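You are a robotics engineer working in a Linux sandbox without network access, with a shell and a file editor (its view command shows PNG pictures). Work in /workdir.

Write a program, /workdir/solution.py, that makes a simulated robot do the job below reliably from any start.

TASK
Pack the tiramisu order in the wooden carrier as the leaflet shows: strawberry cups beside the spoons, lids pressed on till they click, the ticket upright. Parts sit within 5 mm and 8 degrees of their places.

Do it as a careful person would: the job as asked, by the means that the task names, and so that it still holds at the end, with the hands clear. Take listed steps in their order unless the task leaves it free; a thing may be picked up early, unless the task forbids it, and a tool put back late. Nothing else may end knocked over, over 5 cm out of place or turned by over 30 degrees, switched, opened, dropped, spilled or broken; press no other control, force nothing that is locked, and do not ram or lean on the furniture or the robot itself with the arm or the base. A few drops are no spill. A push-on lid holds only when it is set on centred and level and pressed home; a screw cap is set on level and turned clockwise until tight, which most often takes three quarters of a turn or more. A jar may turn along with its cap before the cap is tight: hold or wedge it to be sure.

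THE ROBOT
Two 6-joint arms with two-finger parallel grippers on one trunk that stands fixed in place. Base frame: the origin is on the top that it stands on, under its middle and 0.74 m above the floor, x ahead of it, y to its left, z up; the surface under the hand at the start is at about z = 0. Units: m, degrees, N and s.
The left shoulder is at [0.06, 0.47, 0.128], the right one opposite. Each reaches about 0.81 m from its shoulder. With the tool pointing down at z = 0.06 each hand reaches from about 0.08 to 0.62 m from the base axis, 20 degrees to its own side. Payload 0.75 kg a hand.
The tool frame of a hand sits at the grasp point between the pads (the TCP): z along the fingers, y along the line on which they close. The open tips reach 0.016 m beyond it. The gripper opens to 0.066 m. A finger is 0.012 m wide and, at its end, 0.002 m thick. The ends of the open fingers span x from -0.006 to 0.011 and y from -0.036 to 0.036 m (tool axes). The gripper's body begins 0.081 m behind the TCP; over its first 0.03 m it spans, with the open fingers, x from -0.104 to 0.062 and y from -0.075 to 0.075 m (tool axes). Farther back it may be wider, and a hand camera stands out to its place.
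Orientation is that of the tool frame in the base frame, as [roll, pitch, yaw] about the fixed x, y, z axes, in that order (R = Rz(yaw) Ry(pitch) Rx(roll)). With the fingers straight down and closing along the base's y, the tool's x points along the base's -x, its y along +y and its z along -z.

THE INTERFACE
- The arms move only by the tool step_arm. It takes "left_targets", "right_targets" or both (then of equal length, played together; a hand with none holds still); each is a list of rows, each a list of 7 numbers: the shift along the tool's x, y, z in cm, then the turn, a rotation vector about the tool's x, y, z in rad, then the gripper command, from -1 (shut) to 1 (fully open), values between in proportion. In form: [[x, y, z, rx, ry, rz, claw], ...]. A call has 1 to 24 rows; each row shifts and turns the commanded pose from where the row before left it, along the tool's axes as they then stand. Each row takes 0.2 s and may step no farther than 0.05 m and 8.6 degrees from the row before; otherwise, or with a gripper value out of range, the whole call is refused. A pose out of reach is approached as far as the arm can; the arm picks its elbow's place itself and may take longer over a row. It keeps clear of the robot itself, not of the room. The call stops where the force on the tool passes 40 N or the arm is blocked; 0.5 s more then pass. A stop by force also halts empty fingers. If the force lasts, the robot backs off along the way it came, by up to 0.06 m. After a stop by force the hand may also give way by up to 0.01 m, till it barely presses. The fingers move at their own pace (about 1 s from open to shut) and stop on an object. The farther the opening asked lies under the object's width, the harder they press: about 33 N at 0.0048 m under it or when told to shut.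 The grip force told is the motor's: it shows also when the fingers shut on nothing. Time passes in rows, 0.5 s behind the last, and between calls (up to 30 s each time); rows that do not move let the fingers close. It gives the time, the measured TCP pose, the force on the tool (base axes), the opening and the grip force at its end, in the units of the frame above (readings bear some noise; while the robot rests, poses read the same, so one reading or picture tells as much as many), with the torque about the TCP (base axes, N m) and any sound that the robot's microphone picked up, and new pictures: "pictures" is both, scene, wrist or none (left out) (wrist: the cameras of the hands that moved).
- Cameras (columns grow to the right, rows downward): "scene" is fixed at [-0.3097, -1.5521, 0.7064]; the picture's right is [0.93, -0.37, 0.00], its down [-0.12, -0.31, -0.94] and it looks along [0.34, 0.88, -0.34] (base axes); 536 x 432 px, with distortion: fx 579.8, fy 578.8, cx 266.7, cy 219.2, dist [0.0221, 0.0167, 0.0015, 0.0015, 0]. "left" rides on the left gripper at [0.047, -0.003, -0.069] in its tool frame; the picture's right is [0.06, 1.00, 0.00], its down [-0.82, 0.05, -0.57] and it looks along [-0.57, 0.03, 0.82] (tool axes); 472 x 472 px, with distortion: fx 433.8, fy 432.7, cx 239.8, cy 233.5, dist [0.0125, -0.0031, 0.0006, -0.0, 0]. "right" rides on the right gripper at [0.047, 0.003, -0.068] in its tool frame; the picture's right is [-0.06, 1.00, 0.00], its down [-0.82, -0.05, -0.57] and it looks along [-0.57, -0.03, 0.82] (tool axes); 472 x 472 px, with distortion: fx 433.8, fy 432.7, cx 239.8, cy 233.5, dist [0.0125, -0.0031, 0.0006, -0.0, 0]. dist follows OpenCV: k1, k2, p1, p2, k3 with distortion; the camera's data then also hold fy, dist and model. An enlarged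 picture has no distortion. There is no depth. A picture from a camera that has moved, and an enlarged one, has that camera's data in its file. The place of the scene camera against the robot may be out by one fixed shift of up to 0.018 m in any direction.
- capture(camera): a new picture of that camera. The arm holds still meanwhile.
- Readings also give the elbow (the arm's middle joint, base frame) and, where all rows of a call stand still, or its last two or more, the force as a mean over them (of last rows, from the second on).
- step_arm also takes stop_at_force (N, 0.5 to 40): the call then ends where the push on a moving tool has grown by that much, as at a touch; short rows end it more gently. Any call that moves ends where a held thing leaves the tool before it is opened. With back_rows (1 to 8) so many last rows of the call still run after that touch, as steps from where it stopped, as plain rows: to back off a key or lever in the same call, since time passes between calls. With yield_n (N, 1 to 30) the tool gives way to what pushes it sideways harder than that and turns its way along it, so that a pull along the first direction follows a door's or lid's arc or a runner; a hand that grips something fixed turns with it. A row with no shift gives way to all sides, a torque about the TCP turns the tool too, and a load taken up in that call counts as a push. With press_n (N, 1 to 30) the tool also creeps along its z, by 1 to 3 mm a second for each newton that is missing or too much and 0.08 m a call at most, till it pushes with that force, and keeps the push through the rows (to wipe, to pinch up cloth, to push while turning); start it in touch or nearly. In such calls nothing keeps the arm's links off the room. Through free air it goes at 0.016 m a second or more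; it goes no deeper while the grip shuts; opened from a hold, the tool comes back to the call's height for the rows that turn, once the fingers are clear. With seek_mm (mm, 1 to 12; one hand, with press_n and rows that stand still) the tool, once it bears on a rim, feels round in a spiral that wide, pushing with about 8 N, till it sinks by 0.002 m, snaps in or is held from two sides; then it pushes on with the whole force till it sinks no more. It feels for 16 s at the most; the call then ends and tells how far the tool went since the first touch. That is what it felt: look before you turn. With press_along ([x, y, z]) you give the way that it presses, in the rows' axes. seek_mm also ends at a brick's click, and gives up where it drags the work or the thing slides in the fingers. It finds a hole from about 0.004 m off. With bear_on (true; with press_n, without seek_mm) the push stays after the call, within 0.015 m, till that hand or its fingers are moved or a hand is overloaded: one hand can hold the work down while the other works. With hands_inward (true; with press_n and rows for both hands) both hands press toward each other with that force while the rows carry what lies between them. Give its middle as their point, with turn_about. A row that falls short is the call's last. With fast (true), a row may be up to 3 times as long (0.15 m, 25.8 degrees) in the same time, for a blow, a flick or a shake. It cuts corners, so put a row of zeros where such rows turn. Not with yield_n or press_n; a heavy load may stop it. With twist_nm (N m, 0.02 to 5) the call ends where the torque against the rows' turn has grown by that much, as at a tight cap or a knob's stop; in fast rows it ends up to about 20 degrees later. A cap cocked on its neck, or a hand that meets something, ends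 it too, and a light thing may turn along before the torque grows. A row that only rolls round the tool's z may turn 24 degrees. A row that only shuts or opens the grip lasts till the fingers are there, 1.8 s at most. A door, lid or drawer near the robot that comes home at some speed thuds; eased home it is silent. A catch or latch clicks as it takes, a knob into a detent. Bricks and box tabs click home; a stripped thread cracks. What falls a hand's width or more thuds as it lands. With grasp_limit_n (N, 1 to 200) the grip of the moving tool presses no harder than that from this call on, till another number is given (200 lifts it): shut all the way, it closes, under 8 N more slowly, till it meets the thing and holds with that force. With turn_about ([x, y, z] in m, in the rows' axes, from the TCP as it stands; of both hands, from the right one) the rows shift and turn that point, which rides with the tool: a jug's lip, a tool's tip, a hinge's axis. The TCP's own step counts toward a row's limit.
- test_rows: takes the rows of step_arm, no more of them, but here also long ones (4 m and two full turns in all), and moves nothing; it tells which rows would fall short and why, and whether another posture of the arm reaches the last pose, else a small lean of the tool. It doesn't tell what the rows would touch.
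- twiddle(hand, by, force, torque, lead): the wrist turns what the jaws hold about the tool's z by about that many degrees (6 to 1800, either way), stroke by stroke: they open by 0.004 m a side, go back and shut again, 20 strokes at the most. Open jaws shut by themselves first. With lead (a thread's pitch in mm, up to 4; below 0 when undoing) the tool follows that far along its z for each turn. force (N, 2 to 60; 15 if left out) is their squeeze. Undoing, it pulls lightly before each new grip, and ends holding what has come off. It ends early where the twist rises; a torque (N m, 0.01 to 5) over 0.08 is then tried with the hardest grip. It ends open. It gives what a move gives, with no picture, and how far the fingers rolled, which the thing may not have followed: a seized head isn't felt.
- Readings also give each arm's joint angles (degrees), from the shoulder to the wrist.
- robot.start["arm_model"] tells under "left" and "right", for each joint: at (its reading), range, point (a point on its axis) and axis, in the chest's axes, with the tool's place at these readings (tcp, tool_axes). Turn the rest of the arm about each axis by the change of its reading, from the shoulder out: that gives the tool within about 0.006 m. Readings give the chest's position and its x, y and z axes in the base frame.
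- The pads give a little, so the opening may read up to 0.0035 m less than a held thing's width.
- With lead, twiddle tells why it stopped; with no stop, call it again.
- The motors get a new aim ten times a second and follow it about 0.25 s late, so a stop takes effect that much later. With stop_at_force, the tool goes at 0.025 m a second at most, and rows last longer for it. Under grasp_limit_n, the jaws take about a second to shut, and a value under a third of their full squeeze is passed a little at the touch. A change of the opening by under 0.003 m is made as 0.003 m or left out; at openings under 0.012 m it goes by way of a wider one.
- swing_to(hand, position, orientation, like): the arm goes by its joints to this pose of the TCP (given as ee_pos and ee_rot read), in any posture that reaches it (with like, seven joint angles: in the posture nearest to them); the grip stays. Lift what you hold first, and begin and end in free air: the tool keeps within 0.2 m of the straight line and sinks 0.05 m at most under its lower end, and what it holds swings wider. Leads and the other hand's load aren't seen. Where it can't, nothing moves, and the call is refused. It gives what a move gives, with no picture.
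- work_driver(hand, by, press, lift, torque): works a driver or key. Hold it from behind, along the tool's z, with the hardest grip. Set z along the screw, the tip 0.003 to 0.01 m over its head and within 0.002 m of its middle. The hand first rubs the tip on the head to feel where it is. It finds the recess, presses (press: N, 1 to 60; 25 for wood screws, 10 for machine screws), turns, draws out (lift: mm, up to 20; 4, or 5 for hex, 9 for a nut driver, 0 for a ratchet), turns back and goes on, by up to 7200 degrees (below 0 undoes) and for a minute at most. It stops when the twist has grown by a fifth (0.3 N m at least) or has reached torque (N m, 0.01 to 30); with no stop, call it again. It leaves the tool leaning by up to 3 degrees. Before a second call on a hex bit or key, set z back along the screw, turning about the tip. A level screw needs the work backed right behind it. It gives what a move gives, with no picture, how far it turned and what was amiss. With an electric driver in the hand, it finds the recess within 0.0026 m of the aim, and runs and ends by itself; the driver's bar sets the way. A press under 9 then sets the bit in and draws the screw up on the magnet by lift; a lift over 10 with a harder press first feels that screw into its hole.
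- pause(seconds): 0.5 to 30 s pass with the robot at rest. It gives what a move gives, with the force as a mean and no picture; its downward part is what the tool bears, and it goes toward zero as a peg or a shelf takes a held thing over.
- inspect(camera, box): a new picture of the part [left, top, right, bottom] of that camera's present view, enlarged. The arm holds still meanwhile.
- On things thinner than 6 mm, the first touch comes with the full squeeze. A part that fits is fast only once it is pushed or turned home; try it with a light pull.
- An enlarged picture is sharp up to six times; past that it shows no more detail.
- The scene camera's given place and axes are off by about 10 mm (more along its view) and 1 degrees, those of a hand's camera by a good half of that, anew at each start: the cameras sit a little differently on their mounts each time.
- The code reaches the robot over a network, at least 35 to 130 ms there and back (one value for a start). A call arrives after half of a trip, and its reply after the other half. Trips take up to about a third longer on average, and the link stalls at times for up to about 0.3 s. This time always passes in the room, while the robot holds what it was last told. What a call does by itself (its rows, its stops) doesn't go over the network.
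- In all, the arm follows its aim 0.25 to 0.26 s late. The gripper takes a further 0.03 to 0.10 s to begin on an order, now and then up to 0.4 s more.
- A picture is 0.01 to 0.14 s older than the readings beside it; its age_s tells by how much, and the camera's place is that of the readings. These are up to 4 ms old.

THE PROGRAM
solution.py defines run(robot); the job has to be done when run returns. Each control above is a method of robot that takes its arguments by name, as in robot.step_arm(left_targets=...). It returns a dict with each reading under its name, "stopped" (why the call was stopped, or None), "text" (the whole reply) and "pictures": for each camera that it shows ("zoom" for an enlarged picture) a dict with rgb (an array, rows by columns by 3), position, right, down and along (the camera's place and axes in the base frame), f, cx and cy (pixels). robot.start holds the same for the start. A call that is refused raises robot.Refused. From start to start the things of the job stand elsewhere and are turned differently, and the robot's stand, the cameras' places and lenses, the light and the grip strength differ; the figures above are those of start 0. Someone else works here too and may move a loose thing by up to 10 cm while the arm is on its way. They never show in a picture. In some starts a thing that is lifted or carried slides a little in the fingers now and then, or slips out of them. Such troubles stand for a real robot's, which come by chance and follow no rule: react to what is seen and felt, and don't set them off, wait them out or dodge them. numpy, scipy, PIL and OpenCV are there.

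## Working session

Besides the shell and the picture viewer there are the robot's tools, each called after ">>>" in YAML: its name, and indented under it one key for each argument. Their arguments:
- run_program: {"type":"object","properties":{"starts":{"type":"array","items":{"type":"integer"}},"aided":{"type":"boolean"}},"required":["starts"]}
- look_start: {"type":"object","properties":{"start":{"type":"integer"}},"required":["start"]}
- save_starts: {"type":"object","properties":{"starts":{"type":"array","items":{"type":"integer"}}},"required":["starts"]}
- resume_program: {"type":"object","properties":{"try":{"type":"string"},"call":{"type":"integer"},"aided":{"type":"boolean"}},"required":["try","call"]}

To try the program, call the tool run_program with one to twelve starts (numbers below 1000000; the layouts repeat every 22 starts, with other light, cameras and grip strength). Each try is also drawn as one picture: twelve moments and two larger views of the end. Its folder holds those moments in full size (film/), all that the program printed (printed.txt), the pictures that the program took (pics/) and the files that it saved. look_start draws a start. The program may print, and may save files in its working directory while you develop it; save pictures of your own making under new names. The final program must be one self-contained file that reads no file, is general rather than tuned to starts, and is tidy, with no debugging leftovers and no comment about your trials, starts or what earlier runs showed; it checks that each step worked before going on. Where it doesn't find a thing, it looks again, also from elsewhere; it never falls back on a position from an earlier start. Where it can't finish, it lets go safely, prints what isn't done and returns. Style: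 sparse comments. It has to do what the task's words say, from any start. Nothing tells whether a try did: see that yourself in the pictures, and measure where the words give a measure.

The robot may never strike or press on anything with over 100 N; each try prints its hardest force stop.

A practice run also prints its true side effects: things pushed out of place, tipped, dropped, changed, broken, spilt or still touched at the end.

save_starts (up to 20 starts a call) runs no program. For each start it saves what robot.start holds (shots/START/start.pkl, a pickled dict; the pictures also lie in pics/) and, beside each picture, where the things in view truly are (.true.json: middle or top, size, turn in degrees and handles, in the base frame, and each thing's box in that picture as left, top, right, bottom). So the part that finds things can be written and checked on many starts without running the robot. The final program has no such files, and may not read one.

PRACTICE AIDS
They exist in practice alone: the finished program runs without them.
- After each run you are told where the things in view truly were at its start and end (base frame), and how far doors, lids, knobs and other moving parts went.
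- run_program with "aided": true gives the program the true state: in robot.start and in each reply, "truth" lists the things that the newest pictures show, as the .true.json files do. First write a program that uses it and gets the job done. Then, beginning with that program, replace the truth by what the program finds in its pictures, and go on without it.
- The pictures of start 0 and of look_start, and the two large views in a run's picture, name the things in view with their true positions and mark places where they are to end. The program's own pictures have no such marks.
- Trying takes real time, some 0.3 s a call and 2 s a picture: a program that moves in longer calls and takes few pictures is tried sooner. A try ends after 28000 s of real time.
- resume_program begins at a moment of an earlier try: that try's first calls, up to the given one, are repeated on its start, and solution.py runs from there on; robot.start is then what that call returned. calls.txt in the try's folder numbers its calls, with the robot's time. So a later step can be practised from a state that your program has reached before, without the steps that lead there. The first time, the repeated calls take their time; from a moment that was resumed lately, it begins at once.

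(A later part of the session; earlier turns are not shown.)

View /workdir/tmp/m2.png

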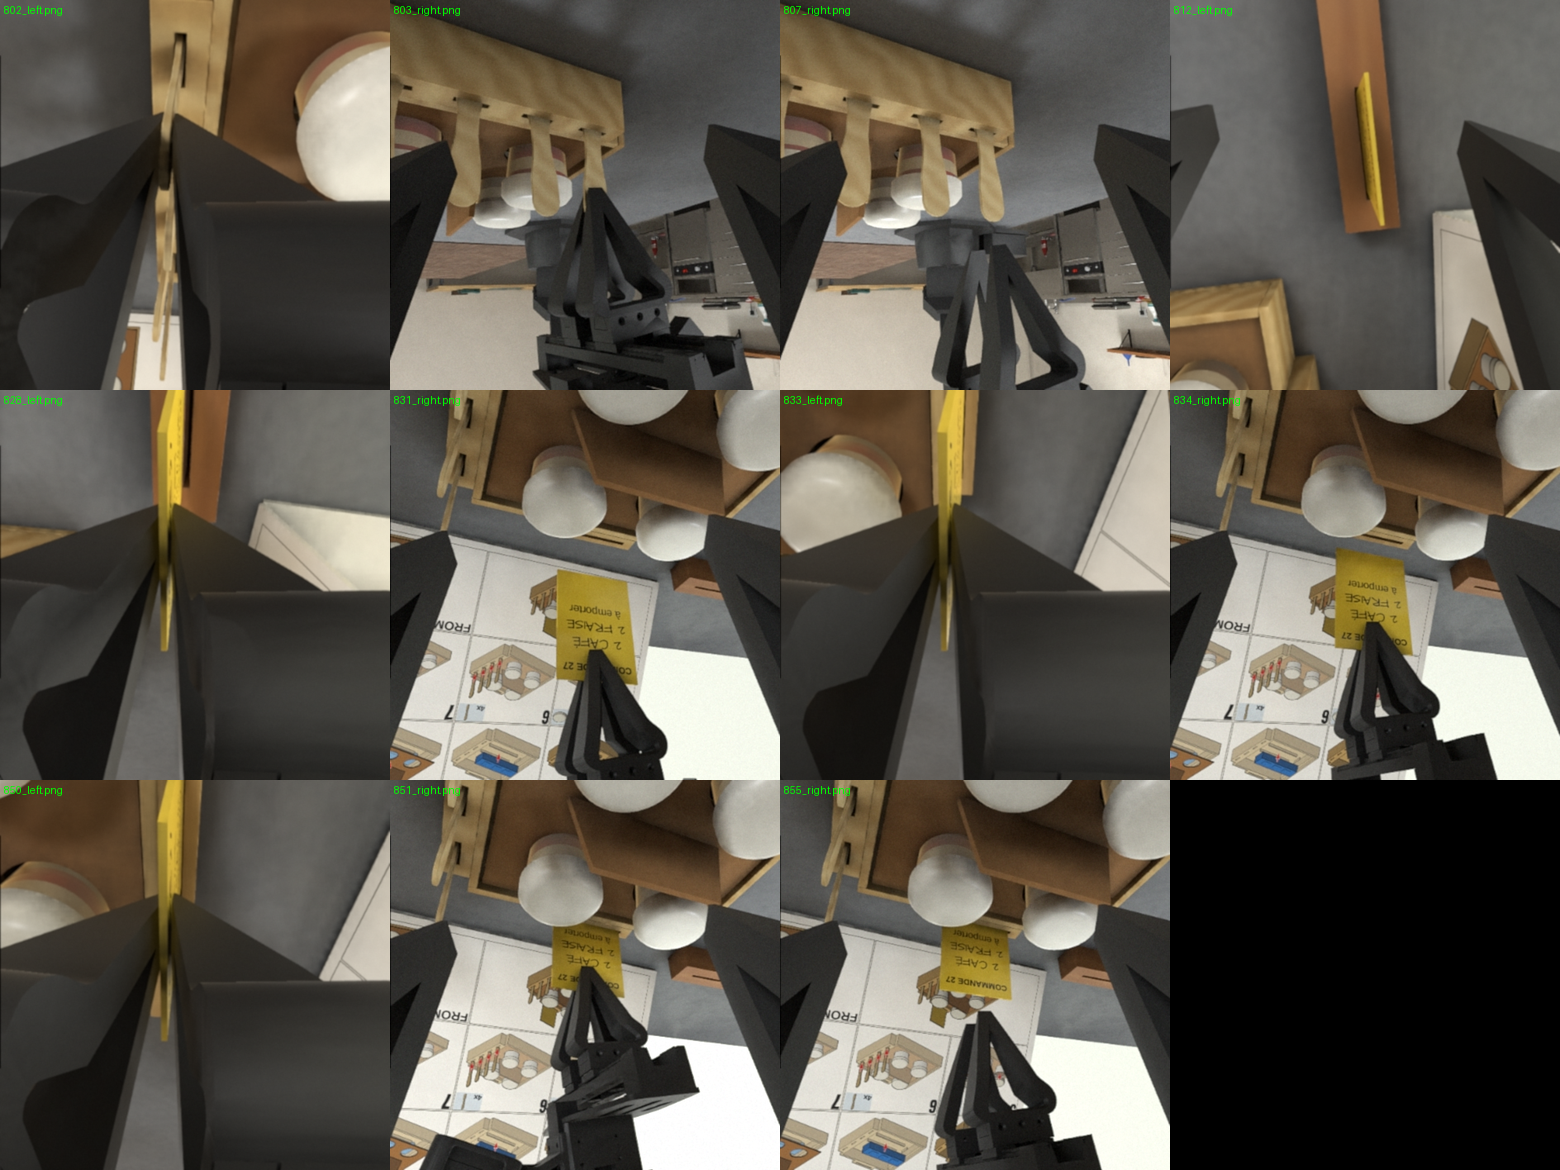

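```bash
cd /workdir && cmp solution.py tmp/final_058.py && cmp solution.py runs/058_start6008/solution.py && echo same; grep -n -i "click" solution.py; cat src/i_job.py
```

```text
same
648:        self.opening, self.partner, self.clicked = OPEN, None, False
660:        self.clicked |= any(sound in str(reply.get("heard")) for sound in ("snap", "click"))
839:        """Presses a point that rides with the tool straight down, harder and harder, until it clicks."""
842:            if self.clicked:
1700:        home = arm.clicked or (height < max(5 * MM, entry - 4 * MM) and seated(room, arm, seat))
1776:    """Presses a lid home with the shut fingertips; True if it clicks."""
1783:    return arm.clicked
1867:    arm.clicked = False
1870:        raise Trouble("a lid didn't click")

# ---------------------------------------------------------------- the job

TRIES = 5
AWKWARD = 2.5


def overview(room, thing, shift=(0, 0, 0), steep=0.9):
    """A picture of a thing's place, or of one so far from it; None if no camera gets to see that."""
    point, skip = thing.middle + shift, [thing, thing.base] + [t for t in room.things if t.base is thing]

    def flaw(view):
        eye = view.camera[:3, 3]
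        hidden = any(hides(solids, carry(inv(T), eye), carry(inv(T), [point]))
                     for solids, _, T in room.obstacles(view.arm, *skip))
        shown = coverage(view, thing.kind, shifted(thing.T, shift))
        return 2 * abs(unit(eye - point)[2] - steep) + 3 * (hidden - shown)

    for arm in sorted(room.arms, key=lambda arm: np.linalg.norm(arm.shoulder - point)):
        room.park(arm.partner)
        if watch(room, arm, point, flaw):
            return room.look(arm)
    return None


def search(room, thing):
    """Makes sure where a thing on the table and its neighbours stand, looking further afield if need be."""
    views = []
    if thing.T is not None:
        middle = thing.middle
        for x, y in (0, 0), (-0.08, 0), (0, 0.08), (0, -0.08), (0.08, 0):
            view = overview(room, thing, (x, y, 0))
            views += [view] if view else []
            if view and locate(room, thing, views):
                for other in room.standing(thing):
                    if other.kind in ORDER and not other.base and np.linalg.norm(other.middle - middle) < 0.2:
                        locate(room, other, views)
                return True
    for outlooks, arm in itertools.product((OUTLOOKS, OTHER_OUTLOOKS), room.arms):
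        views += scan(room, arm, outlooks)
        if locate(room, thing, views, anywhere=True):
            return True
    return False


def require(room, thing):
    if not search(room, thing):
        raise Lost(f"the {thing.kind.name} isn't found")


def measure(room, view, things):
    """Measures where things sit in the carrier; returns those that are seen on their seats."""
    base, seen = track(room, view), []
    for thing in things if base.good else ():
        cov = LEANING if thing.kind in FLAT else spread(2.5, 2.5, 0.5, 0.3, 0.3, 1)
        fit = sight(room, view, thing, base.T @ thing.seat, cov, RIGID)
        middle = pose(UP * thing.kind.height)
        off = untwist(inv(fit.guess @ middle) @ fit.M @ middle)
        whole = fit.good and (thing.kind is not TICKET or fit.support > 0.75)
        if whole and np.linalg.norm(off[:3]) < 5 * MM and np.linalg.norm(off[3:]) < 8 * DEG:
            room.put(thing, room.carrier.T @ inv(base.T) @ fit.T, room.carrier)
            seen.append(thing)
    return seen


def check(room, thing, *views):
    """Looks whether a thing sits where it was put, and where the cups stand now."""
    T, things = thing.T, [thing]
    if thing.kind.round:
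        things += [cup for cup in room.all_of(STRAWBERRY, COFFEE) if cup.base and cup is not thing]
    later = (overview(room, thing, steep=steep) for steep in (0.9, 0.65, 0.4))
    thing.seen_home = any(view and thing in measure(room, view, things) for view in itertools.chain(views, later))
    if not thing.seen_home:
        room.put(thing, flat(*T[:2, 3], yaw_of(T)))
        if search(room, thing):
            raise Trouble(f"the {thing.kind.name} has left its seat")
        room.put(thing, T, room.carrier)


def bring(room, thing, seat):
    """Carries a thing to a seat, presses it on if it is a lid, and checks it."""
    arm = take(room, thing, room.carrier.T @ seat)
    arm.clicked = False
    place(room, arm, seat)
    if thing.kind is LID and not press_on(arm, thing):
        raise Trouble("a lid didn't click")
    check(room, thing, *[room.look(arm.partner)] if thing.kind in FLAT else [])


def relay(room, thing, target, direct):
    """Moves a thing to where the other arm can go on with it, a spoon to a free slot and others to a free spot,
    if that costs clearly less than the direct way."""
    home, spoon = room.carrier.T, thing.kind is SPOON
    stops = home @ seats(SPOON) if spoon else SPOTS @ flat(0, 0, yaw_of(thing.T))
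    stops = [T for T in stops if room.vacant(thing, T, *[room.carrier] * spoon)]
    costs = [plan(room, thing, thing.T, T)[0] + plan(room, thing, T, target)[0] for T in stops]
    if min(costs, default=np.inf) + 1 >= direct:
        return
    stop = stops[np.argmin(costs)]
    if spoon:
        return bring(room, thing, inv(home) @ stop)
    arm = take(room, thing, stop)
    room.put(thing, stop)
    put_back(room, arm)
    require(room, thing)


def recover(room, seat, trouble):
    """Empties the hands after a trouble, and notes where a thing that slipped is likely to be.

    The rack's slots are hard to hit, so a flat thing stays in the hand unless its grip is what hinders.
    """
    for arm in room.arms:
        arm.failures.append(arm.q)
    for arm in room.arms:
        if arm.load and arm.load.kind in FLAT and not isinstance(trouble, (Slipped, Blocked)):
            continue
        if arm.load and not isinstance(trouble, Slipped):
            try:
                put_back(room, arm)
            except Slipped:
                pass
        if arm.load:
            thing, T, home = arm.load, arm.tool() @ arm.grip, room.carrier.T @ seat
            withdraw(arm, arm.hold)
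            if apart(T, home) < 0.01:
                room.put(thing, home, room.carrier)
            elif apart(T, thing.T) > 0.01:
                room.put(thing, flat(*T[:2, 3], yaw_of(T)))


def pack(room, kind, seat):
    """Fills a seat with the handiest thing of its kind, trying anew after a trouble."""
    carrier = room.carrier
    if kind in FLAT and room.rack.T is None:
        require(room, room.rack)
    for arm in room.arms:
        arm.failures.clear()
    things = [thing for thing in room.all_of(kind) if thing.base is not carrier]
    thing = min(things, key=lambda t: np.inf if t.T is None else plan(room, t, t.T, carrier.T @ seat)[0])
    for attempt in range(1, TRIES + 1):
        try:
            if attempt > 1:
                require(room, carrier)
            if thing.base is not carrier and (attempt > 1 or not thing.base):
                require(room, thing.base or thing)
            if thing.base is carrier and not room.carrying(thing):
                check(room, thing)
                if kind is not LID and apart(thing.seat, seat) < 0.01:
                    return
            if kind is LID:
                cup = min(room.all_of(STRAWBERRY, COFFEE), key=lambda cup: apart(cup.seat, seat))
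                seat = flat(*cup.seat[:2, 3], 0, seat[2, 3])
            cost = plan(room, thing, thing.T, carrier.T @ seat)[0]
            if kind is LID and thing.base:  # it may lie cocked, and is gripped level only from the table
                cost = np.inf
            if cost > AWKWARD and kind is not TICKET:
                relay(room, thing, carrier.T @ seat, cost)
            return bring(room, thing, seat)
        except Trouble as trouble:
            if attempt == TRIES or isinstance(trouble, Lost):
                raise
            recover(room, seat, trouble)


def let_go(room, arm):
    """Empties a hand: the thing goes back where it came from, or else down where it is."""
    try:
        put_back(room, arm)
    except Trouble:
        if arm.load:
            T = arm.tool() @ arm.grip
            set_down(arm, raised(T, -T[2, 3]), 0.005)


def run(robot):
    room = Room(robot)
    steps = [(kind, seat) for kind in dict.fromkeys(ORDER) for seat in seats(kind)]
    try:
        survey(room)
        while steps:
            pack(room, *steps[0])
            del steps[0]
    except Trouble as trouble:
        print(f"Stopped, as {trouble}. Not packed: {', '.join(kind.name for kind, _ in steps)}.")
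    for thing in room.things:
        if thing.base is room.carrier and not thing.seen_home:
            print(f"Not confirmed: that the {thing.kind.name} sits in its place.")
    for arm in room.arms:
        try:
            if arm.load:
                let_go(room, arm)
            room.park(arm)
        except Trouble as trouble:
            print(f"The {arm.hand} arm isn't parked, as {trouble}.")
```

>>> run_program:
  starts: [6012,6013,6014,6015,6016,6017,6018,6019,6020,6021]

```text
start 6012: the program ran to its end; ended at 1078 s after 801 calls; force stops 0; side effects: none; picture: runs/059_start6012/film.png
truly, at the start (base frame, m): wooden dessert carrier middle [0.311, 0.013, 0.02], turned 45.0 degrees; ice pack middle [0.352, 0.523, 0.012], turned -145.0 degrees; card pot holder middle [0.25, 0.328, 0.029], turned 115.0 degrees; coffee tiramisu cup middle [0.238, -0.181, 0.03], turned -97.0 degrees; strawberry tiramisu cup middle [0.084, -0.15, 0.03], turned 135.0 degrees; coffee tiramisu cup middle [0.32, -0.185, 0.03], turned -10.0 degrees; strawberry tiramisu cup middle [0.295, -0.312, 0.03], turned 106.0 degrees; wooden dessert spoon middle [0.453, 0.415, 0.053], turned -90.0 degrees; wooden dessert spoon middle [0.453, 0.375, 0.053], turned -90.0 degrees; wooden dessert spoon middle [0.447, 0.335, 0.053], turned -90.0 degrees; wooden dessert spoon middle [0.453, 0.295, 0.053], turned -90.0 degrees; order ticket middle [0.452, 0.215, 0.049], turned -90.0 degrees; domed lid middle [0.205, -0.368, 0.008], turned 75.0 degrees; domed lid middle [0.207, -0.484, 0.008], turned -10.0 degrees; domed lid middle [0.429, -0.19, 0.008], turned -80.0 degrees; domed lid middle [0.415, -0.309, 0.008], turned -8.0 degrees
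truly, at the end (base frame, m): wooden dessert carrier middle [0.311, 0.013, 0.02], turned 45.0 degrees; card pot holder middle [0.309, 0.001, 0.06], turned 45.0 degrees; coffee tiramisu cup middle [0.244, 0.006, 0.035], turned -37.0 degrees; strawberry tiramisu cup middle [0.303, 0.066, 0.035], turned 149.0 degrees; order ticket middle [0.237, 0.073, 0.063], turned 45.0 degrees; domed lid middle [0.244, 0.006, 0.066], turned 135.0 degrees; domed lid middle [0.312, -0.062, 0.066], turned 65.0 degrees; domed lid middle [0.303, 0.066, 0.066], turned 52.0 degrees

start 6013: the program ran to its end; ended at 1085 s after 803 calls; force stops 0; side effects: none; picture: runs/059_start6013/film.png
truly, at the start (base frame, m): wooden dessert carrier middle [0.316, 0.09, 0.02], turned -92.0 degrees; ice pack middle [0.474, 0.524, 0.012], turned -176.0 degrees; card pot holder middle [0.254, 0.366, 0.029], turned 178.0 degrees; coffee tiramisu cup middle [0.263, -0.105, 0.03], turned 74.0 degrees; strawberry tiramisu cup middle [0.202, -0.192, 0.03], turned 90.0 degrees; coffee tiramisu cup middle [0.377, -0.075, 0.03], turned -38.0 degrees; strawberry tiramisu cup middle [0.29, -0.191, 0.03], turned 42.0 degrees; wooden dessert spoon middle [0.502, 0.465, 0.053], turned -90.0 degrees; wooden dessert spoon middle [0.502, 0.425, 0.053], turned -90.0 degrees; wooden dessert spoon middle [0.497, 0.385, 0.053], turned -90.0 degrees; wooden dessert spoon middle [0.502, 0.345, 0.053], turned -90.0 degrees; order ticket middle [0.501, 0.265, 0.049], turned -90.0 degrees; domed lid middle [0.122, -0.318, 0.008], turned -135.0 degrees; domed lid middle [0.433, -0.328, 0.008], turned 5.0 degrees; domed lid middle [0.474, -0.068, 0.008], turned 89.0 degrees; domed lid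 middle [0.429, -0.219, 0.008], turned 174.0 degrees
truly, at the end (base frame, m): wooden dessert carrier middle [0.316, 0.09, 0.02], turned -92.0 degrees; card pot holder middle [0.309, 0.1, 0.06], turned 88.0 degrees; coffee tiramisu cup middle [0.263, 0.146, 0.035], turned 101.0 degrees; strawberry tiramisu cup middle [0.258, 0.06, 0.035], turned 69.0 degrees; coffee tiramisu cup middle [0.36, 0.14, 0.035], turned 20.0 degrees; strawberry tiramisu cup middle [0.356, 0.058, 0.035], turned -65.0 degrees; wooden dessert spoon middle [0.324, -0.011, 0.055], turned -92.0 degrees; wooden dessert spoon middle [0.283, -0.008, 0.055], turned -92.0 degrees; wooden dessert spoon middle [0.243, -0.008, 0.055], turned -92.0 degrees; order ticket middle [0.409, 0.096, 0.062], turned -92.0 degrees; domed lid middle [0.356, 0.058, 0.066], turned 103.0 degrees; domed lid middle [0.263, 0.146, 0.066], turned 77.0 degrees; domed lid middle [0.36, 0.14, 0.066], turned 148.0 degrees; domed lid middle [0.258, 0.06, 0.066], turned -158.0 degrees; bread tray middle [0.255, -0.81, 0.015], turned -90.0 degrees

start 6014: the program ran to its end; ended at 1083 s after 824 calls; force stops 0; side effects: none; picture: runs/059_start6014/film.png
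truly, at the start (base frame, m): wooden dessert carrier middle [0.319, 0.066, 0.02], turned -84.0 degrees; ice pack middle [0.279, 0.535, 0.012], turned 113.0 degrees; card pot holder middle [0.254, 0.306, 0.029], turned -94.0 degrees; coffee tiramisu cup middle [0.134, -0.011, 0.03], turned -67.0 degrees; strawberry tiramisu cup middle [0.128, -0.147, 0.03], turned -24.0 degrees; coffee tiramisu cup middle [0.227, -0.124, 0.03], turned 32.0 degrees; strawberry tiramisu cup middle [0.326, -0.119, 0.03], turned 17.0 degrees; wooden dessert spoon middle [0.453, 0.465, 0.053], turned -90.0 degrees; wooden dessert spoon middle [0.453, 0.425, 0.053], turned -90.0 degrees; wooden dessert spoon middle [0.447, 0.385, 0.053], turned -90.0 degrees; wooden dessert spoon middle [0.453, 0.345, 0.053], turned -90.0 degrees; order ticket middle [0.452, 0.265, 0.049], turned -90.0 degrees; domed lid middle [0.335, -0.424, 0.008], turned -36.0 degrees; domed lid middle [0.425, -0.139, 0.008], turned 172.0 degrees; domed lid middle [0.396, -0.313, 0.008], turned -174.0 degrees; leaflet middle [0.589, -0.02, 0.133], turned -90.0 degrees
truly, at the end (base frame, m): wooden dessert carrier middle [0.319, 0.066, 0.02], turned -84.0 degrees; ice pack middle [0.311, 0.075, 0.017], turned 96.0 degrees; card pot holder middle [0.311, 0.076, 0.06], turned -84.0 degrees; coffee tiramisu cup middle [0.353, 0.124, 0.035], turned -62.0 degrees; strawberry tiramisu cup middle [0.266, 0.028, 0.035], turned -63.0 degrees; coffee tiramisu cup middle [0.259, 0.115, 0.035], turned 25.0 degrees; strawberry tiramisu cup middle [0.364, 0.039, 0.035], turned -21.0 degrees; wooden dessert spoon middle [0.344, -0.032, 0.055], turned -84.0 degrees; wooden dessert spoon middle [0.304, -0.038, 0.055], turned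 -83.0 degrees; wooden dessert spoon middle [0.261, -0.041, 0.055], turned -84.0 degrees; order ticket middle [0.413, 0.086, 0.063], turned -84.0 degrees; domed lid middle [0.266, 0.028, 0.066], turned -139.0 degrees; domed lid middle [0.259, 0.115, 0.066], turned 44.0 degrees; domed lid middle [0.364, 0.039, 0.066], turned 148.0 degrees; domed lid middle [0.353, 0.124, 0.066], turned 161.0 degrees; bread tray middle [0.205, -0.81, 0.015], turned -90.0 degrees

start 6015: the program ran to its end; ended at 1142 s after 819 calls; force stops 0; side effects: none; picture: runs/059_start6015/film.png
truly, at the start (base frame, m): wooden dessert carrier middle [0.321, 0.073, 0.02], turned 178.0 degrees; ice pack middle [0.406, 0.521, 0.012], turned 122.0 degrees; card pot holder middle [0.318, 0.297, 0.029], turned -82.0 degrees; coffee tiramisu cup middle [0.231, -0.09, 0.03], turned 154.0 degrees; strawberry tiramisu cup middle [0.143, -0.165, 0.03], turned 62.0 degrees; coffee tiramisu cup middle [0.347, -0.148, 0.03], turned 6.0 degrees; strawberry tiramisu cup middle [0.308, -0.291, 0.03], turned 128.0 degrees; wooden dessert spoon middle [0.503, 0.465, 0.053], turned -90.0 degrees; wooden dessert spoon middle [0.503, 0.425, 0.053], turned -90.0 degrees; wooden dessert spoon middle [0.497, 0.385, 0.053], turned -90.0 degrees; wooden dessert spoon middle [0.503, 0.345, 0.053], turned -90.0 degrees; order ticket middle [0.502, 0.265, 0.049], turned -90.0 degrees; domed lid middle [0.151, -0.348, 0.008], turned 98.0 degrees; domed lid middle [0.363, -0.391, 0.008], turned 12.0 degrees; domed lid middle [0.457, -0.107, 0.008], turned -111.0 degrees; domed lid middle [0.464, -0.271, 0.008], turned 72.0 degrees
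truly, at the end (base frame, m): wooden dessert carrier middle [0.321, 0.073, 0.02], turned 178.0 degrees; ice pack middle [0.331, 0.079, 0.017], turned 178.0 degrees; card pot holder middle [0.33, 0.081, 0.06], turned -2.0 degrees; coffee tiramisu cup middle [0.373, 0.128, 0.035], turned 168.0 degrees; strawberry tiramisu cup middle [0.287, 0.034, 0.035], turned 59.0 degrees; coffee tiramisu cup middle [0.372, 0.031, 0.035], turned 20.0 degrees; strawberry tiramisu cup middle [0.29, 0.132, 0.035], turned 170.0 degrees; wooden dessert spoon middle [0.22, 0.026, 0.055], turned 178.0 degrees; wooden dessert spoon middle [0.222, 0.066, 0.055], turned 178.0 degrees; wooden dessert spoon middle [0.222, 0.106, 0.055], turned 178.0 degrees; wooden dessert spoon middle [0.223, 0.141, 0.055], turned 178.0 degrees; order ticket middle [0.328, -0.025, 0.062], turned 178.0 degrees; domed lid middle [0.373, 0.128, 0.066], turned -69.0 degrees; domed lid middle [0.287, 0.034, 0.066], turned 66.0 degrees; domed lid middle [0.29, 0.132, 0.066], turned -39.0 degrees; domed lid middle [0.372, 0.031, 0.066], turned 101.0 degrees

start 6016: the program ran to its end; ended at 1005 s after 760 calls; force stops 0; side effects: none; picture: runs/059_start6016/film.png
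truly, at the start (base frame, m): wooden dessert carrier middle [0.319, -0.011, 0.02], turned -91.0 degrees; ice pack middle [0.488, 0.473, 0.012], turned 12.0 degrees; card pot holder middle [0.251, 0.264, 0.029], turned 180.0 degrees; coffee tiramisu cup middle [0.109, -0.093, 0.03], turned -162.0 degrees; strawberry tiramisu cup middle [0.268, -0.292, 0.03], turned 105.0 degrees; coffee tiramisu cup middle [0.352, -0.233, 0.03], turned -84.0 degrees; strawberry tiramisu cup middle [0.355, -0.379, 0.03], turned -117.0 degrees; wooden dessert spoon middle [0.502, 0.365, 0.053], turned -90.0 degrees; wooden dessert spoon middle [0.502, 0.325, 0.053], turned -90.0 degrees; wooden dessert spoon middle [0.497, 0.285, 0.053], turned -90.0 degrees; wooden dessert spoon middle [0.503, 0.245, 0.053], turned -90.0 degrees; order ticket middle [0.502, 0.165, 0.049], turned -90.0 degrees; domed lid middle [0.25, -0.413, 0.008], turned -74.0 degrees; domed lid middle [0.325, -0.529, 0.008], turned 36.0 degrees; domed lid middle [0.478, -0.218, 0.008], turned -106.0 degrees; domed lid middle [0.443, -0.327, 0.008], turned 148.0 degrees
truly, at the end (base frame, m): wooden dessert carrier middle [0.319, -0.011, 0.02], turned -91.0 degrees; card pot holder middle [0.311, -0.001, 0.06], turned 89.0 degrees; coffee tiramisu cup middle [0.265, 0.043, 0.035], turned 124.0 degrees; strawberry tiramisu cup middle [0.26, -0.041, 0.035], turned 90.0 degrees; coffee tiramisu cup middle [0.36, 0.039, 0.035], turned -100.0 degrees; strawberry tiramisu cup middle [0.359, -0.043, 0.035], turned -118.0 degrees; wooden dessert spoon middle [0.253, -0.111, 0.055], turned -91.0 degrees; wooden dessert spoon middle [0.292, -0.111, 0.055], turned -91.0 degrees; wooden dessert spoon middle [0.333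, -0.112, 0.055], turned -91.0 degrees; order ticket middle [0.415, -0.004, 0.063], turned -91.0 degrees; domed lid middle [0.359, -0.043, 0.066], turned -61.0 degrees; domed lid middle [0.26, -0.041, 0.066], turned 95.0 degrees; domed lid middle [0.36, 0.039, 0.066], turned -92.0 degrees; domed lid middle [0.265, 0.043, 0.066], turned 163.0 degrees

start 6017: the program ran to its end; ended at 348 s after 231 calls; force stops 0; side effects: none; picture: runs/059_start6017/film.png
truly, at the start (base frame, m): wooden dessert carrier middle [0.313, 0.079, 0.02], turned -88.0 degrees; ice pack middle [0.295, 0.536, 0.012], turned 32.0 degrees; card pot holder middle [0.314, 0.343, 0.029], turned -68.0 degrees; coffee tiramisu cup middle [0.194, -0.116, 0.03], turned -59.0 degrees; strawberry tiramisu cup middle [0.073, -0.227, 0.03], turned 42.0 degrees; coffee tiramisu cup middle [0.311, -0.129, 0.03], turned 49.0 degrees; strawberry tiramisu cup middle [0.374, -0.229, 0.03], turned -19.0 degrees; wooden dessert spoon middle [0.503, 0.465, 0.053], turned -90.0 degrees; wooden dessert spoon middle [0.503, 0.425, 0.053], turned -90.0 degrees; wooden dessert spoon middle [0.497, 0.385, 0.053], turned -90.0 degrees; wooden dessert spoon middle [0.503, 0.345, 0.053], turned -90.0 degrees; order ticket middle [0.502, 0.265, 0.049], turned -90.0 degrees; domed lid middle [0.197, -0.294, 0.008], turned 154.0 degrees; domed lid middle [0.295, -0.356, 0.008], turned 145.0 degrees; domed lid middle [0.421, -0.131, 0.008], turned 6.0 degrees; domed lid middle [0.445, -0.321, 0.008], turned -158.0 degrees
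truly, at the end (base frame, m): wooden dessert carrier middle [0.313, 0.079, 0.02], turned -88.0 degrees; ice pack middle [0.305, 0.089, 0.017], turned -88.0 degrees; card pot holder middle [0.304, 0.089, 0.06], turned -88.0 degrees; coffee tiramisu cup middle [0.194, -0.116, 0.03], turned -58.0 degrees; strawberry tiramisu cup middle [0.109, -0.101, 0.023], turned -96.0 degrees; coffee tiramisu cup middle [0.311, -0.129, 0.03], turned 49.0 degrees; strawberry tiramisu cup middle [0.374, -0.229, 0.03], turned -19.0 degrees; wooden dessert spoon middle [0.503, 0.465, 0.053], turned -90.0 degrees; wooden dessert spoon middle [0.503, 0.425, 0.053], turned -90.0 degrees; wooden dessert spoon middle [0.497, 0.385, 0.053], turned -90.0 degrees; wooden dessert spoon middle [0.503, 0.345, 0.053], turned -90.0 degrees; order ticket middle [0.502, 0.265, 0.049], turned -90.0 degrees; domed lid middle [0.197, -0.294, 0.008], turned 154.0 degrees; domed lid middle [0.295, -0.356, 0.008], turned 145.0 degrees; domed lid middle [0.421, -0.131, 0.008], turned 6.0 degrees; domed lid middle [0.445, -0.321, 0.008], turned -158.0 degrees
Stopped, as the strawberry cup isn't found. Not packed: strawberry cup, strawberry cup, coffee cup, coffee cup, lid, lid, lid, lid, spoon, spoon, spoon, spoon, ticket.

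start 6018: the program ran to its end; ended at 1141 s after 825 calls; force stops 0; side effects: none; picture: runs/059_start6018/film.png
truly, at the start (base frame, m): wooden dessert carrier middle [0.308, 0.069, 0.02], turned -98.0 degrees; ice pack middle [0.392, 0.576, 0.012], turned 10.0 degrees; card pot holder middle [0.291, 0.362, 0.029], turned -95.0 degrees; coffee tiramisu cup middle [0.11, -0.005, 0.03], turned 3.0 degrees; strawberry tiramisu cup middle [0.236, -0.111, 0.03], turned -73.0 degrees; coffee tiramisu cup middle [0.476, -0.049, 0.03], turned -150.0 degrees; strawberry tiramisu cup middle [0.273, -0.267, 0.03], turned 6.0 degrees; wooden dessert spoon middle [0.502, 0.465, 0.053], turned -90.0 degrees; wooden dessert spoon middle [0.502, 0.425, 0.053], turned -90.0 degrees; wooden dessert spoon middle [0.497, 0.385, 0.053], turned -90.0 degrees; wooden dessert spoon middle [0.502, 0.345, 0.053], turned -90.0 degrees; order ticket middle [0.501, 0.265, 0.049], turned -90.0 degrees; domed lid middle [0.198, -0.424, 0.008], turned -161.0 degrees; domed lid middle [0.407, -0.374, 0.008], turned -81.0 degrees; domed lid middle [0.435, -0.183, 0.008], turned -82.0 degrees; domed lid middle [0.499, -0.292, 0.008], turned -82.0 degrees
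truly, at the end (base frame, m): wooden dessert carrier middle [0.308, 0.069, 0.02], turned -98.0 degrees; ice pack middle [0.304, 0.08, 0.017], turned -98.0 degrees; card pot holder middle [0.302, 0.081, 0.06], turned -97.0 degrees; coffee tiramisu cup middle [0.355, 0.118, 0.035], turned -20.0 degrees; strawberry tiramisu cup middle [0.247, 0.045, 0.035], turned -97.0 degrees; coffee tiramisu cup middle [0.259, 0.129, 0.035], turned -129.0 degrees; strawberry tiramisu cup middle [0.345, 0.033, 0.035], turned -4.0 degrees; wooden dessert spoon middle [0.31, -0.032, 0.055], turned -98.0 degrees; wooden dessert spoon middle [0.265, -0.027, 0.055], turned -98.0 degrees; wooden dessert spoon middle [0.23, -0.022, 0.055], turned -98.0 degrees; order ticket middle [0.404, 0.066, 0.063], turned -98.0 degrees; domed lid middle [0.345, 0.033, 0.066], turned 14.0 degrees; domed lid middle [0.355, 0.118, 0.066], turned -134.0 degrees; domed lid middle [0.247, 0.045, 0.066], turned -46.0 degrees; bread tray middle [0.255, -0.81, 0.015], turned -90.0 degrees

start 6019: the program ran to its end; ended at 1170 s after 865 calls; force stops 0; side effects: none; picture: runs/059_start6019/film.png
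truly, at the start (base frame, m): wooden dessert carrier middle [0.395, 0.071, 0.02], turned -74.0 degrees; ice pack middle [0.318, 0.546, 0.012], turned -143.0 degrees; card pot holder middle [0.257, 0.345, 0.029], turned 64.0 degrees; coffee tiramisu cup middle [0.155, -0.049, 0.03], turned 12.0 degrees; strawberry tiramisu cup middle [0.268, -0.137, 0.03], turned -47.0 degrees; coffee tiramisu cup middle [0.366, -0.158, 0.03], turned -10.0 degrees; strawberry tiramisu cup middle [0.298, -0.233, 0.03], turned -86.0 degrees; wooden dessert spoon middle [0.502, 0.465, 0.053], turned -90.0 degrees; wooden dessert spoon middle [0.502, 0.425, 0.053], turned -90.0 degrees; wooden dessert spoon middle [0.497, 0.385, 0.053], turned -90.0 degrees; wooden dessert spoon middle [0.502, 0.345, 0.053], turned -90.0 degrees; order ticket middle [0.501, 0.265, 0.049], turned -90.0 degrees; domed lid middle [0.13, -0.335, 0.008], turned 103.0 degrees; domed lid middle [0.326, -0.367, 0.008], turned 117.0 degrees; domed lid middle [0.463, -0.169, 0.008], turned -76.0 degrees; domed lid middle [0.488, -0.306, 0.008], turned 78.0 degrees
truly, at the end (base frame, m): wooden dessert carrier middle [0.339, 0.1, 0.02], turned -74.0 degrees; card pot holder middle [0.33, 0.109, 0.06], turned 106.0 degrees; coffee tiramisu cup middle [0.364, 0.161, 0.035], turned 88.0 degrees; strawberry tiramisu cup middle [0.388, 0.081, 0.035], turned 12.0 degrees; coffee tiramisu cup middle [0.273, 0.138, 0.035], turned -39.0 degrees; wooden dessert spoon middle [0.376, 0.007, 0.055], turned -74.0 degrees; wooden dessert spoon middle [0.341, -0.004, 0.055], turned -74.0 degrees; wooden dessert spoon middle [0.299, -0.016, 0.055], turned -75.0 degrees; wooden dessert spoon middle [0.414, 0.017, 0.055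], turned -74.0 degrees; order ticket middle [0.427, 0.134, 0.063], turned -74.0 degrees; domed lid middle [0.273, 0.138, 0.066], turned -76.0 degrees; domed lid middle [0.364, 0.161, 0.066], turned 104.0 degrees; domed lid middle [0.388, 0.081, 0.066], turned -137.0 degrees; domed lid middle [0.293, 0.055, 0.066], turned 124.0 degrees; bread tray middle [0.255, -0.81, 0.015], turned -90.0 degrees

start 6020: the program ran to its end; ended at 1137 s after 842 calls; force stops 0; side effects: none; picture: runs/059_start6020/film.png
truly, at the start (base frame, m): wooden dessert carrier middle [0.369, 0.067, 0.02], turned -94.0 degrees; ice pack middle [0.2, 0.587, 0.012], turned -66.0 degrees; card pot holder middle [0.314, 0.359, 0.029], turned 30.0 degrees; coffee tiramisu cup middle [0.201, -0.055, 0.03], turned 109.0 degrees; strawberry tiramisu cup middle [0.129, -0.186, 0.03], turned -99.0 degrees; coffee tiramisu cup middle [0.388, -0.126, 0.03], turned -2.0 degrees; strawberry tiramisu cup middle [0.204, -0.227, 0.03], turned -86.0 degrees; wooden dessert spoon middle [0.502, 0.465, 0.053], turned -90.0 degrees; wooden dessert spoon middle [0.502, 0.425, 0.053], turned -90.0 degrees; wooden dessert spoon middle [0.497, 0.385, 0.053], turned -90.0 degrees; wooden dessert spoon middle [0.502, 0.345, 0.053], turned -90.0 degrees; order ticket middle [0.501, 0.265, 0.049], turned -90.0 degrees; domed lid middle [0.195, -0.386, 0.008], turned -170.0 degrees; domed lid middle [0.388, -0.363, 0.008], turned -94.0 degrees; domed lid middle [0.46, -0.115, 0.008], turned -87.0 degrees; domed lid middle [0.414, -0.213, 0.008], turned 13.0 degrees
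truly, at the end (base frame, m): wooden dessert carrier middle [0.369, 0.067, 0.02], turned -94.0 degrees; ice pack middle [0.364, 0.078, 0.017], turned 86.0 degrees; card pot holder middle [0.362, 0.078, 0.06], turned -94.0 degrees; coffee tiramisu cup middle [0.411, 0.117, 0.035], turned 163.0 degrees; strawberry tiramisu cup middle [0.408, 0.034, 0.035], turned -89.0 degrees; coffee tiramisu cup middle [0.317, 0.124, 0.035], turned 8.0 degrees; strawberry tiramisu cup middle [0.312, 0.04, 0.035], turned -105.0 degrees; wooden dessert spoon middle [0.337, -0.03, 0.055], turned -94.0 degrees; wooden dessert spoon middle [0.293, -0.027, 0.055], turned -94.0 degrees; wooden dessert spoon middle [0.377, -0.033, 0.055], turned -94.0 degrees; order ticket middle [0.466, 0.069, 0.063], turned -94.0 degrees; domed lid middle [0.317, 0.124, 0.066], turned 20.0 degrees; domed lid middle [0.411, 0.117, 0.066], turned -144.0 degrees; domed lid middle [0.408, 0.034, 0.066], turned -122.0 degrees; domed lid middle [0.312, 0.04, 0.066], turned 10.0 degrees; bread tray middle [0.255, -0.81, 0.015], turned -90.0 degrees

start 6021: the program ran to its end; ended at 1093 s after 821 calls; force stops 0; side effects: none; picture: runs/059_start6021/film.png
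truly, at the start (base frame, m): wooden dessert carrier middle [0.377, 0.056, 0.02], turned 79.0 degrees; ice pack middle [0.415, 0.505, 0.012], turned 118.0 degrees; card pot holder middle [0.305, 0.306, 0.029], turned -97.0 degrees; coffee tiramisu cup middle [0.203, -0.064, 0.03], turned -59.0 degrees; strawberry tiramisu cup middle [0.184, -0.16, 0.03], turned -98.0 degrees; coffee tiramisu cup middle [0.334, -0.136, 0.03], turned -26.0 degrees; strawberry tiramisu cup middle [0.341, -0.237, 0.03], turned 51.0 degrees; wooden dessert spoon middle [0.502, 0.465, 0.053], turned -90.0 degrees; wooden dessert spoon middle [0.502, 0.425, 0.053], turned -90.0 degrees; wooden dessert spoon middle [0.497, 0.385, 0.053], turned -90.0 degrees; wooden dessert spoon middle [0.502, 0.345, 0.053], turned -90.0 degrees; order ticket middle [0.501, 0.265, 0.049], turned -90.0 degrees; domed lid middle [0.173, -0.31, 0.008], turned 5.0 degrees; domed lid middle [0.391, -0.391, 0.008], turned 150.0 degrees; domed lid middle [0.455, -0.132, 0.008], turned 76.0 degrees; domed lid middle [0.461, -0.256, 0.008], turned -62.0 degrees
truly, at the end (base frame, m): wooden dessert carrier middle [0.377, 0.056, 0.02], turned 79.0 degrees; ice pack middle [0.381, 0.044, 0.017], turned 80.0 degrees; card pot holder middle [0.383, 0.046, 0.06], turned -101.0 degrees; coffee tiramisu cup middle [0.326, 0.014, 0.035], turned -9.0 degrees; strawberry tiramisu cup middle [0.437, 0.076, 0.035], turned -17.0 degrees; strawberry tiramisu cup middle [0.342, 0.097, 0.035], turned -139.0 degrees; wooden dessert spoon middle [0.341, 0.165, 0.055], turned -101.0 degrees; wooden dessert spoon middle [0.384, 0.157, 0.055], turned -100.0 degrees; wooden dessert spoon middle [0.424, 0.15, 0.055], turned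 -101.0 degrees; wooden dessert spoon middle [0.46, 0.144, 0.055], turned -100.0 degrees; order ticket middle [0.283, 0.065, 0.063], turned 79.0 degrees; domed lid middle [0.437, 0.076, 0.066], turned 144.0 degrees; domed lid middle [0.326, 0.014, 0.066], turned 169.0 degrees; domed lid middle [0.342, 0.097, 0.066], turned 64.0 degrees; domed lid middle [0.423, -0.004, 0.066], turned -89.0 degrees; bread tray middle [0.255, -0.81, 0.015], turned -90.0 degrees
```

```bash
cd /workdir; for d in runs/059_*; do echo "$d: $(cat $d/printed.txt | tr '\n' '|' | cut -c1-250)"; done; ls runs/059_start6017/pics | grep png | tr '\n' ' '; echo; sed -n 130,231p runs/059_start6017/calls.txt | awk '{printf "%s:%s:%s ", $1,$2,$4}'
```

```text
runs/059_start6012: 
runs/059_start6013: 
runs/059_start6014: 
runs/059_start6015: 
runs/059_start6016: 
runs/059_start6017: Stopped, as the strawberry cup isn't found. Not packed: strawberry cup, strawberry cup, coffee cup, coffee cup, lid, lid, lid, lid, spoon, spoon, spoon, spoon, ticket.|
runs/059_start6018: 
runs/059_start6019: 
runs/059_start6020: 
runs/059_start6021: 
000_left.png 000_right.png 000_scene.png 004_left.png 006_left.png 008_left.png 011_left.png 013_left.png 016_left.png 018_right.png 021_right.png 023_right.png 025_right.png 028_right.png 030_right.png 033_right.png 035_right.png 038_right.png 040_right.png 043_right.png 048_left.png 052_left.png 055_left.png 058_left.png 060_left.png 065_left.png 067_left.png 082_left.png 086_right.png 088_left.png 089_right.png 103_left.png 104_right.png 112_left.png 114_left.png 117_left.png 132_left.png 136_right.png 138_left.png 139_right.png 161_left.png 162_right.png 170_left.png 173_right.png 176_right.png 190_right.png 198_left.png 201_right.png 204_right.png 207_left.png 211_right.png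 213_right.png 216_left.png 218_left.png 220_left.png 223_left.png 225_left.png 227_left.png 229_right.png 231_right.png 233_right.png 236_right.png 238_right.png 240_right.png 242_left.png 244_left.png 246_left.png 249_left.png 251_left.png 253_left.png 255_right.png 257_right.png 259_right.png 261_right.png 264_right.png 266_right.png 
130:196.6:step_arm 131:197.6:step_arm 132:198.5:step_arm 133:199.5:step_arm 134:200.4:step_arm 135:201.3:step_arm 136:201.4:capture 137:201.4:capture 138:202.3:step_arm 139:203.4:step_arm 140:205.4:step_arm 141:209.7:step_arm 142:211.3:step_arm 143:213.1:step_arm 144:213.1:capture 145:216.7:step_arm 146:220.7:step_arm 147:220.8:capture 148:223.2:step_arm 149:223.2:capture 150:224.2:step_arm 151:225.3:step_arm 152:226.3:step_arm 153:227.2:step_arm 154:228.2:step_arm 155:229.1:step_arm 156:230.0:step_arm 157:231.0:step_arm 158:231.9:step_arm 159:232.8:step_arm 160:234.8:step_arm 161:236.7:step_arm 162:236.8:capture 163:241.9:step_arm 164:242.7:step_arm 165:244.6:step_arm 166:246.6:step_arm 167:250.1:step_arm 168:254.1:step_arm 169:254.1:capture 170:257.9:step_arm 171:261.5:step_arm 172:261.5:capture 173:263.3:step_arm 174:263.4:capture 175:267.0:step_arm 176:270.7:step_arm 177:270.7:capture 178:274.4:step_arm 179:277.8:step_arm 180:277.8:capture 181:280.0:step_arm 182:280.1:capture 183:283.3:step_arm 184:287.0:step_arm 185:287.1:capture 186:289.2:step_arm 187:289.3:capture 188:291.4:step_arm 189:291.5:capture 190:293.6:step_arm 191:293.7:capture 192:296.9:step_arm 193:296.9:capture 194:299.9:step_arm 195:299.9:capture 196:303.9:step_arm 197:303.9:capture 198:306.1:step_arm 199:306.1:capture 200:308.3:step_arm 201:308.4:capture 202:310.5:step_arm 203:310.6:capture 204:313.7:step_arm 205:313.8:capture 206:316.9:step_arm 207:317.0:capture 208:320.7:step_arm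 209:320.8:capture 210:322.9:step_arm 211:323.0:capture 212:325.1:step_arm 213:325.2:capture 214:327.3:step_arm 215:327.4:capture 216:330.3:step_arm 217:330.4:capture 218:332.6:step_arm 219:332.6:capture 220:336.3:step_arm 221:336.3:capture 222:338.5:step_arm 223:338.5:capture 224:340.7:step_arm 225:340.7:capture 226:342.9:step_arm 227:342.9:capture 228:345.9:step_arm 229:345.9:capture 230:348.1:step_arm 231:348.1:capture 
```

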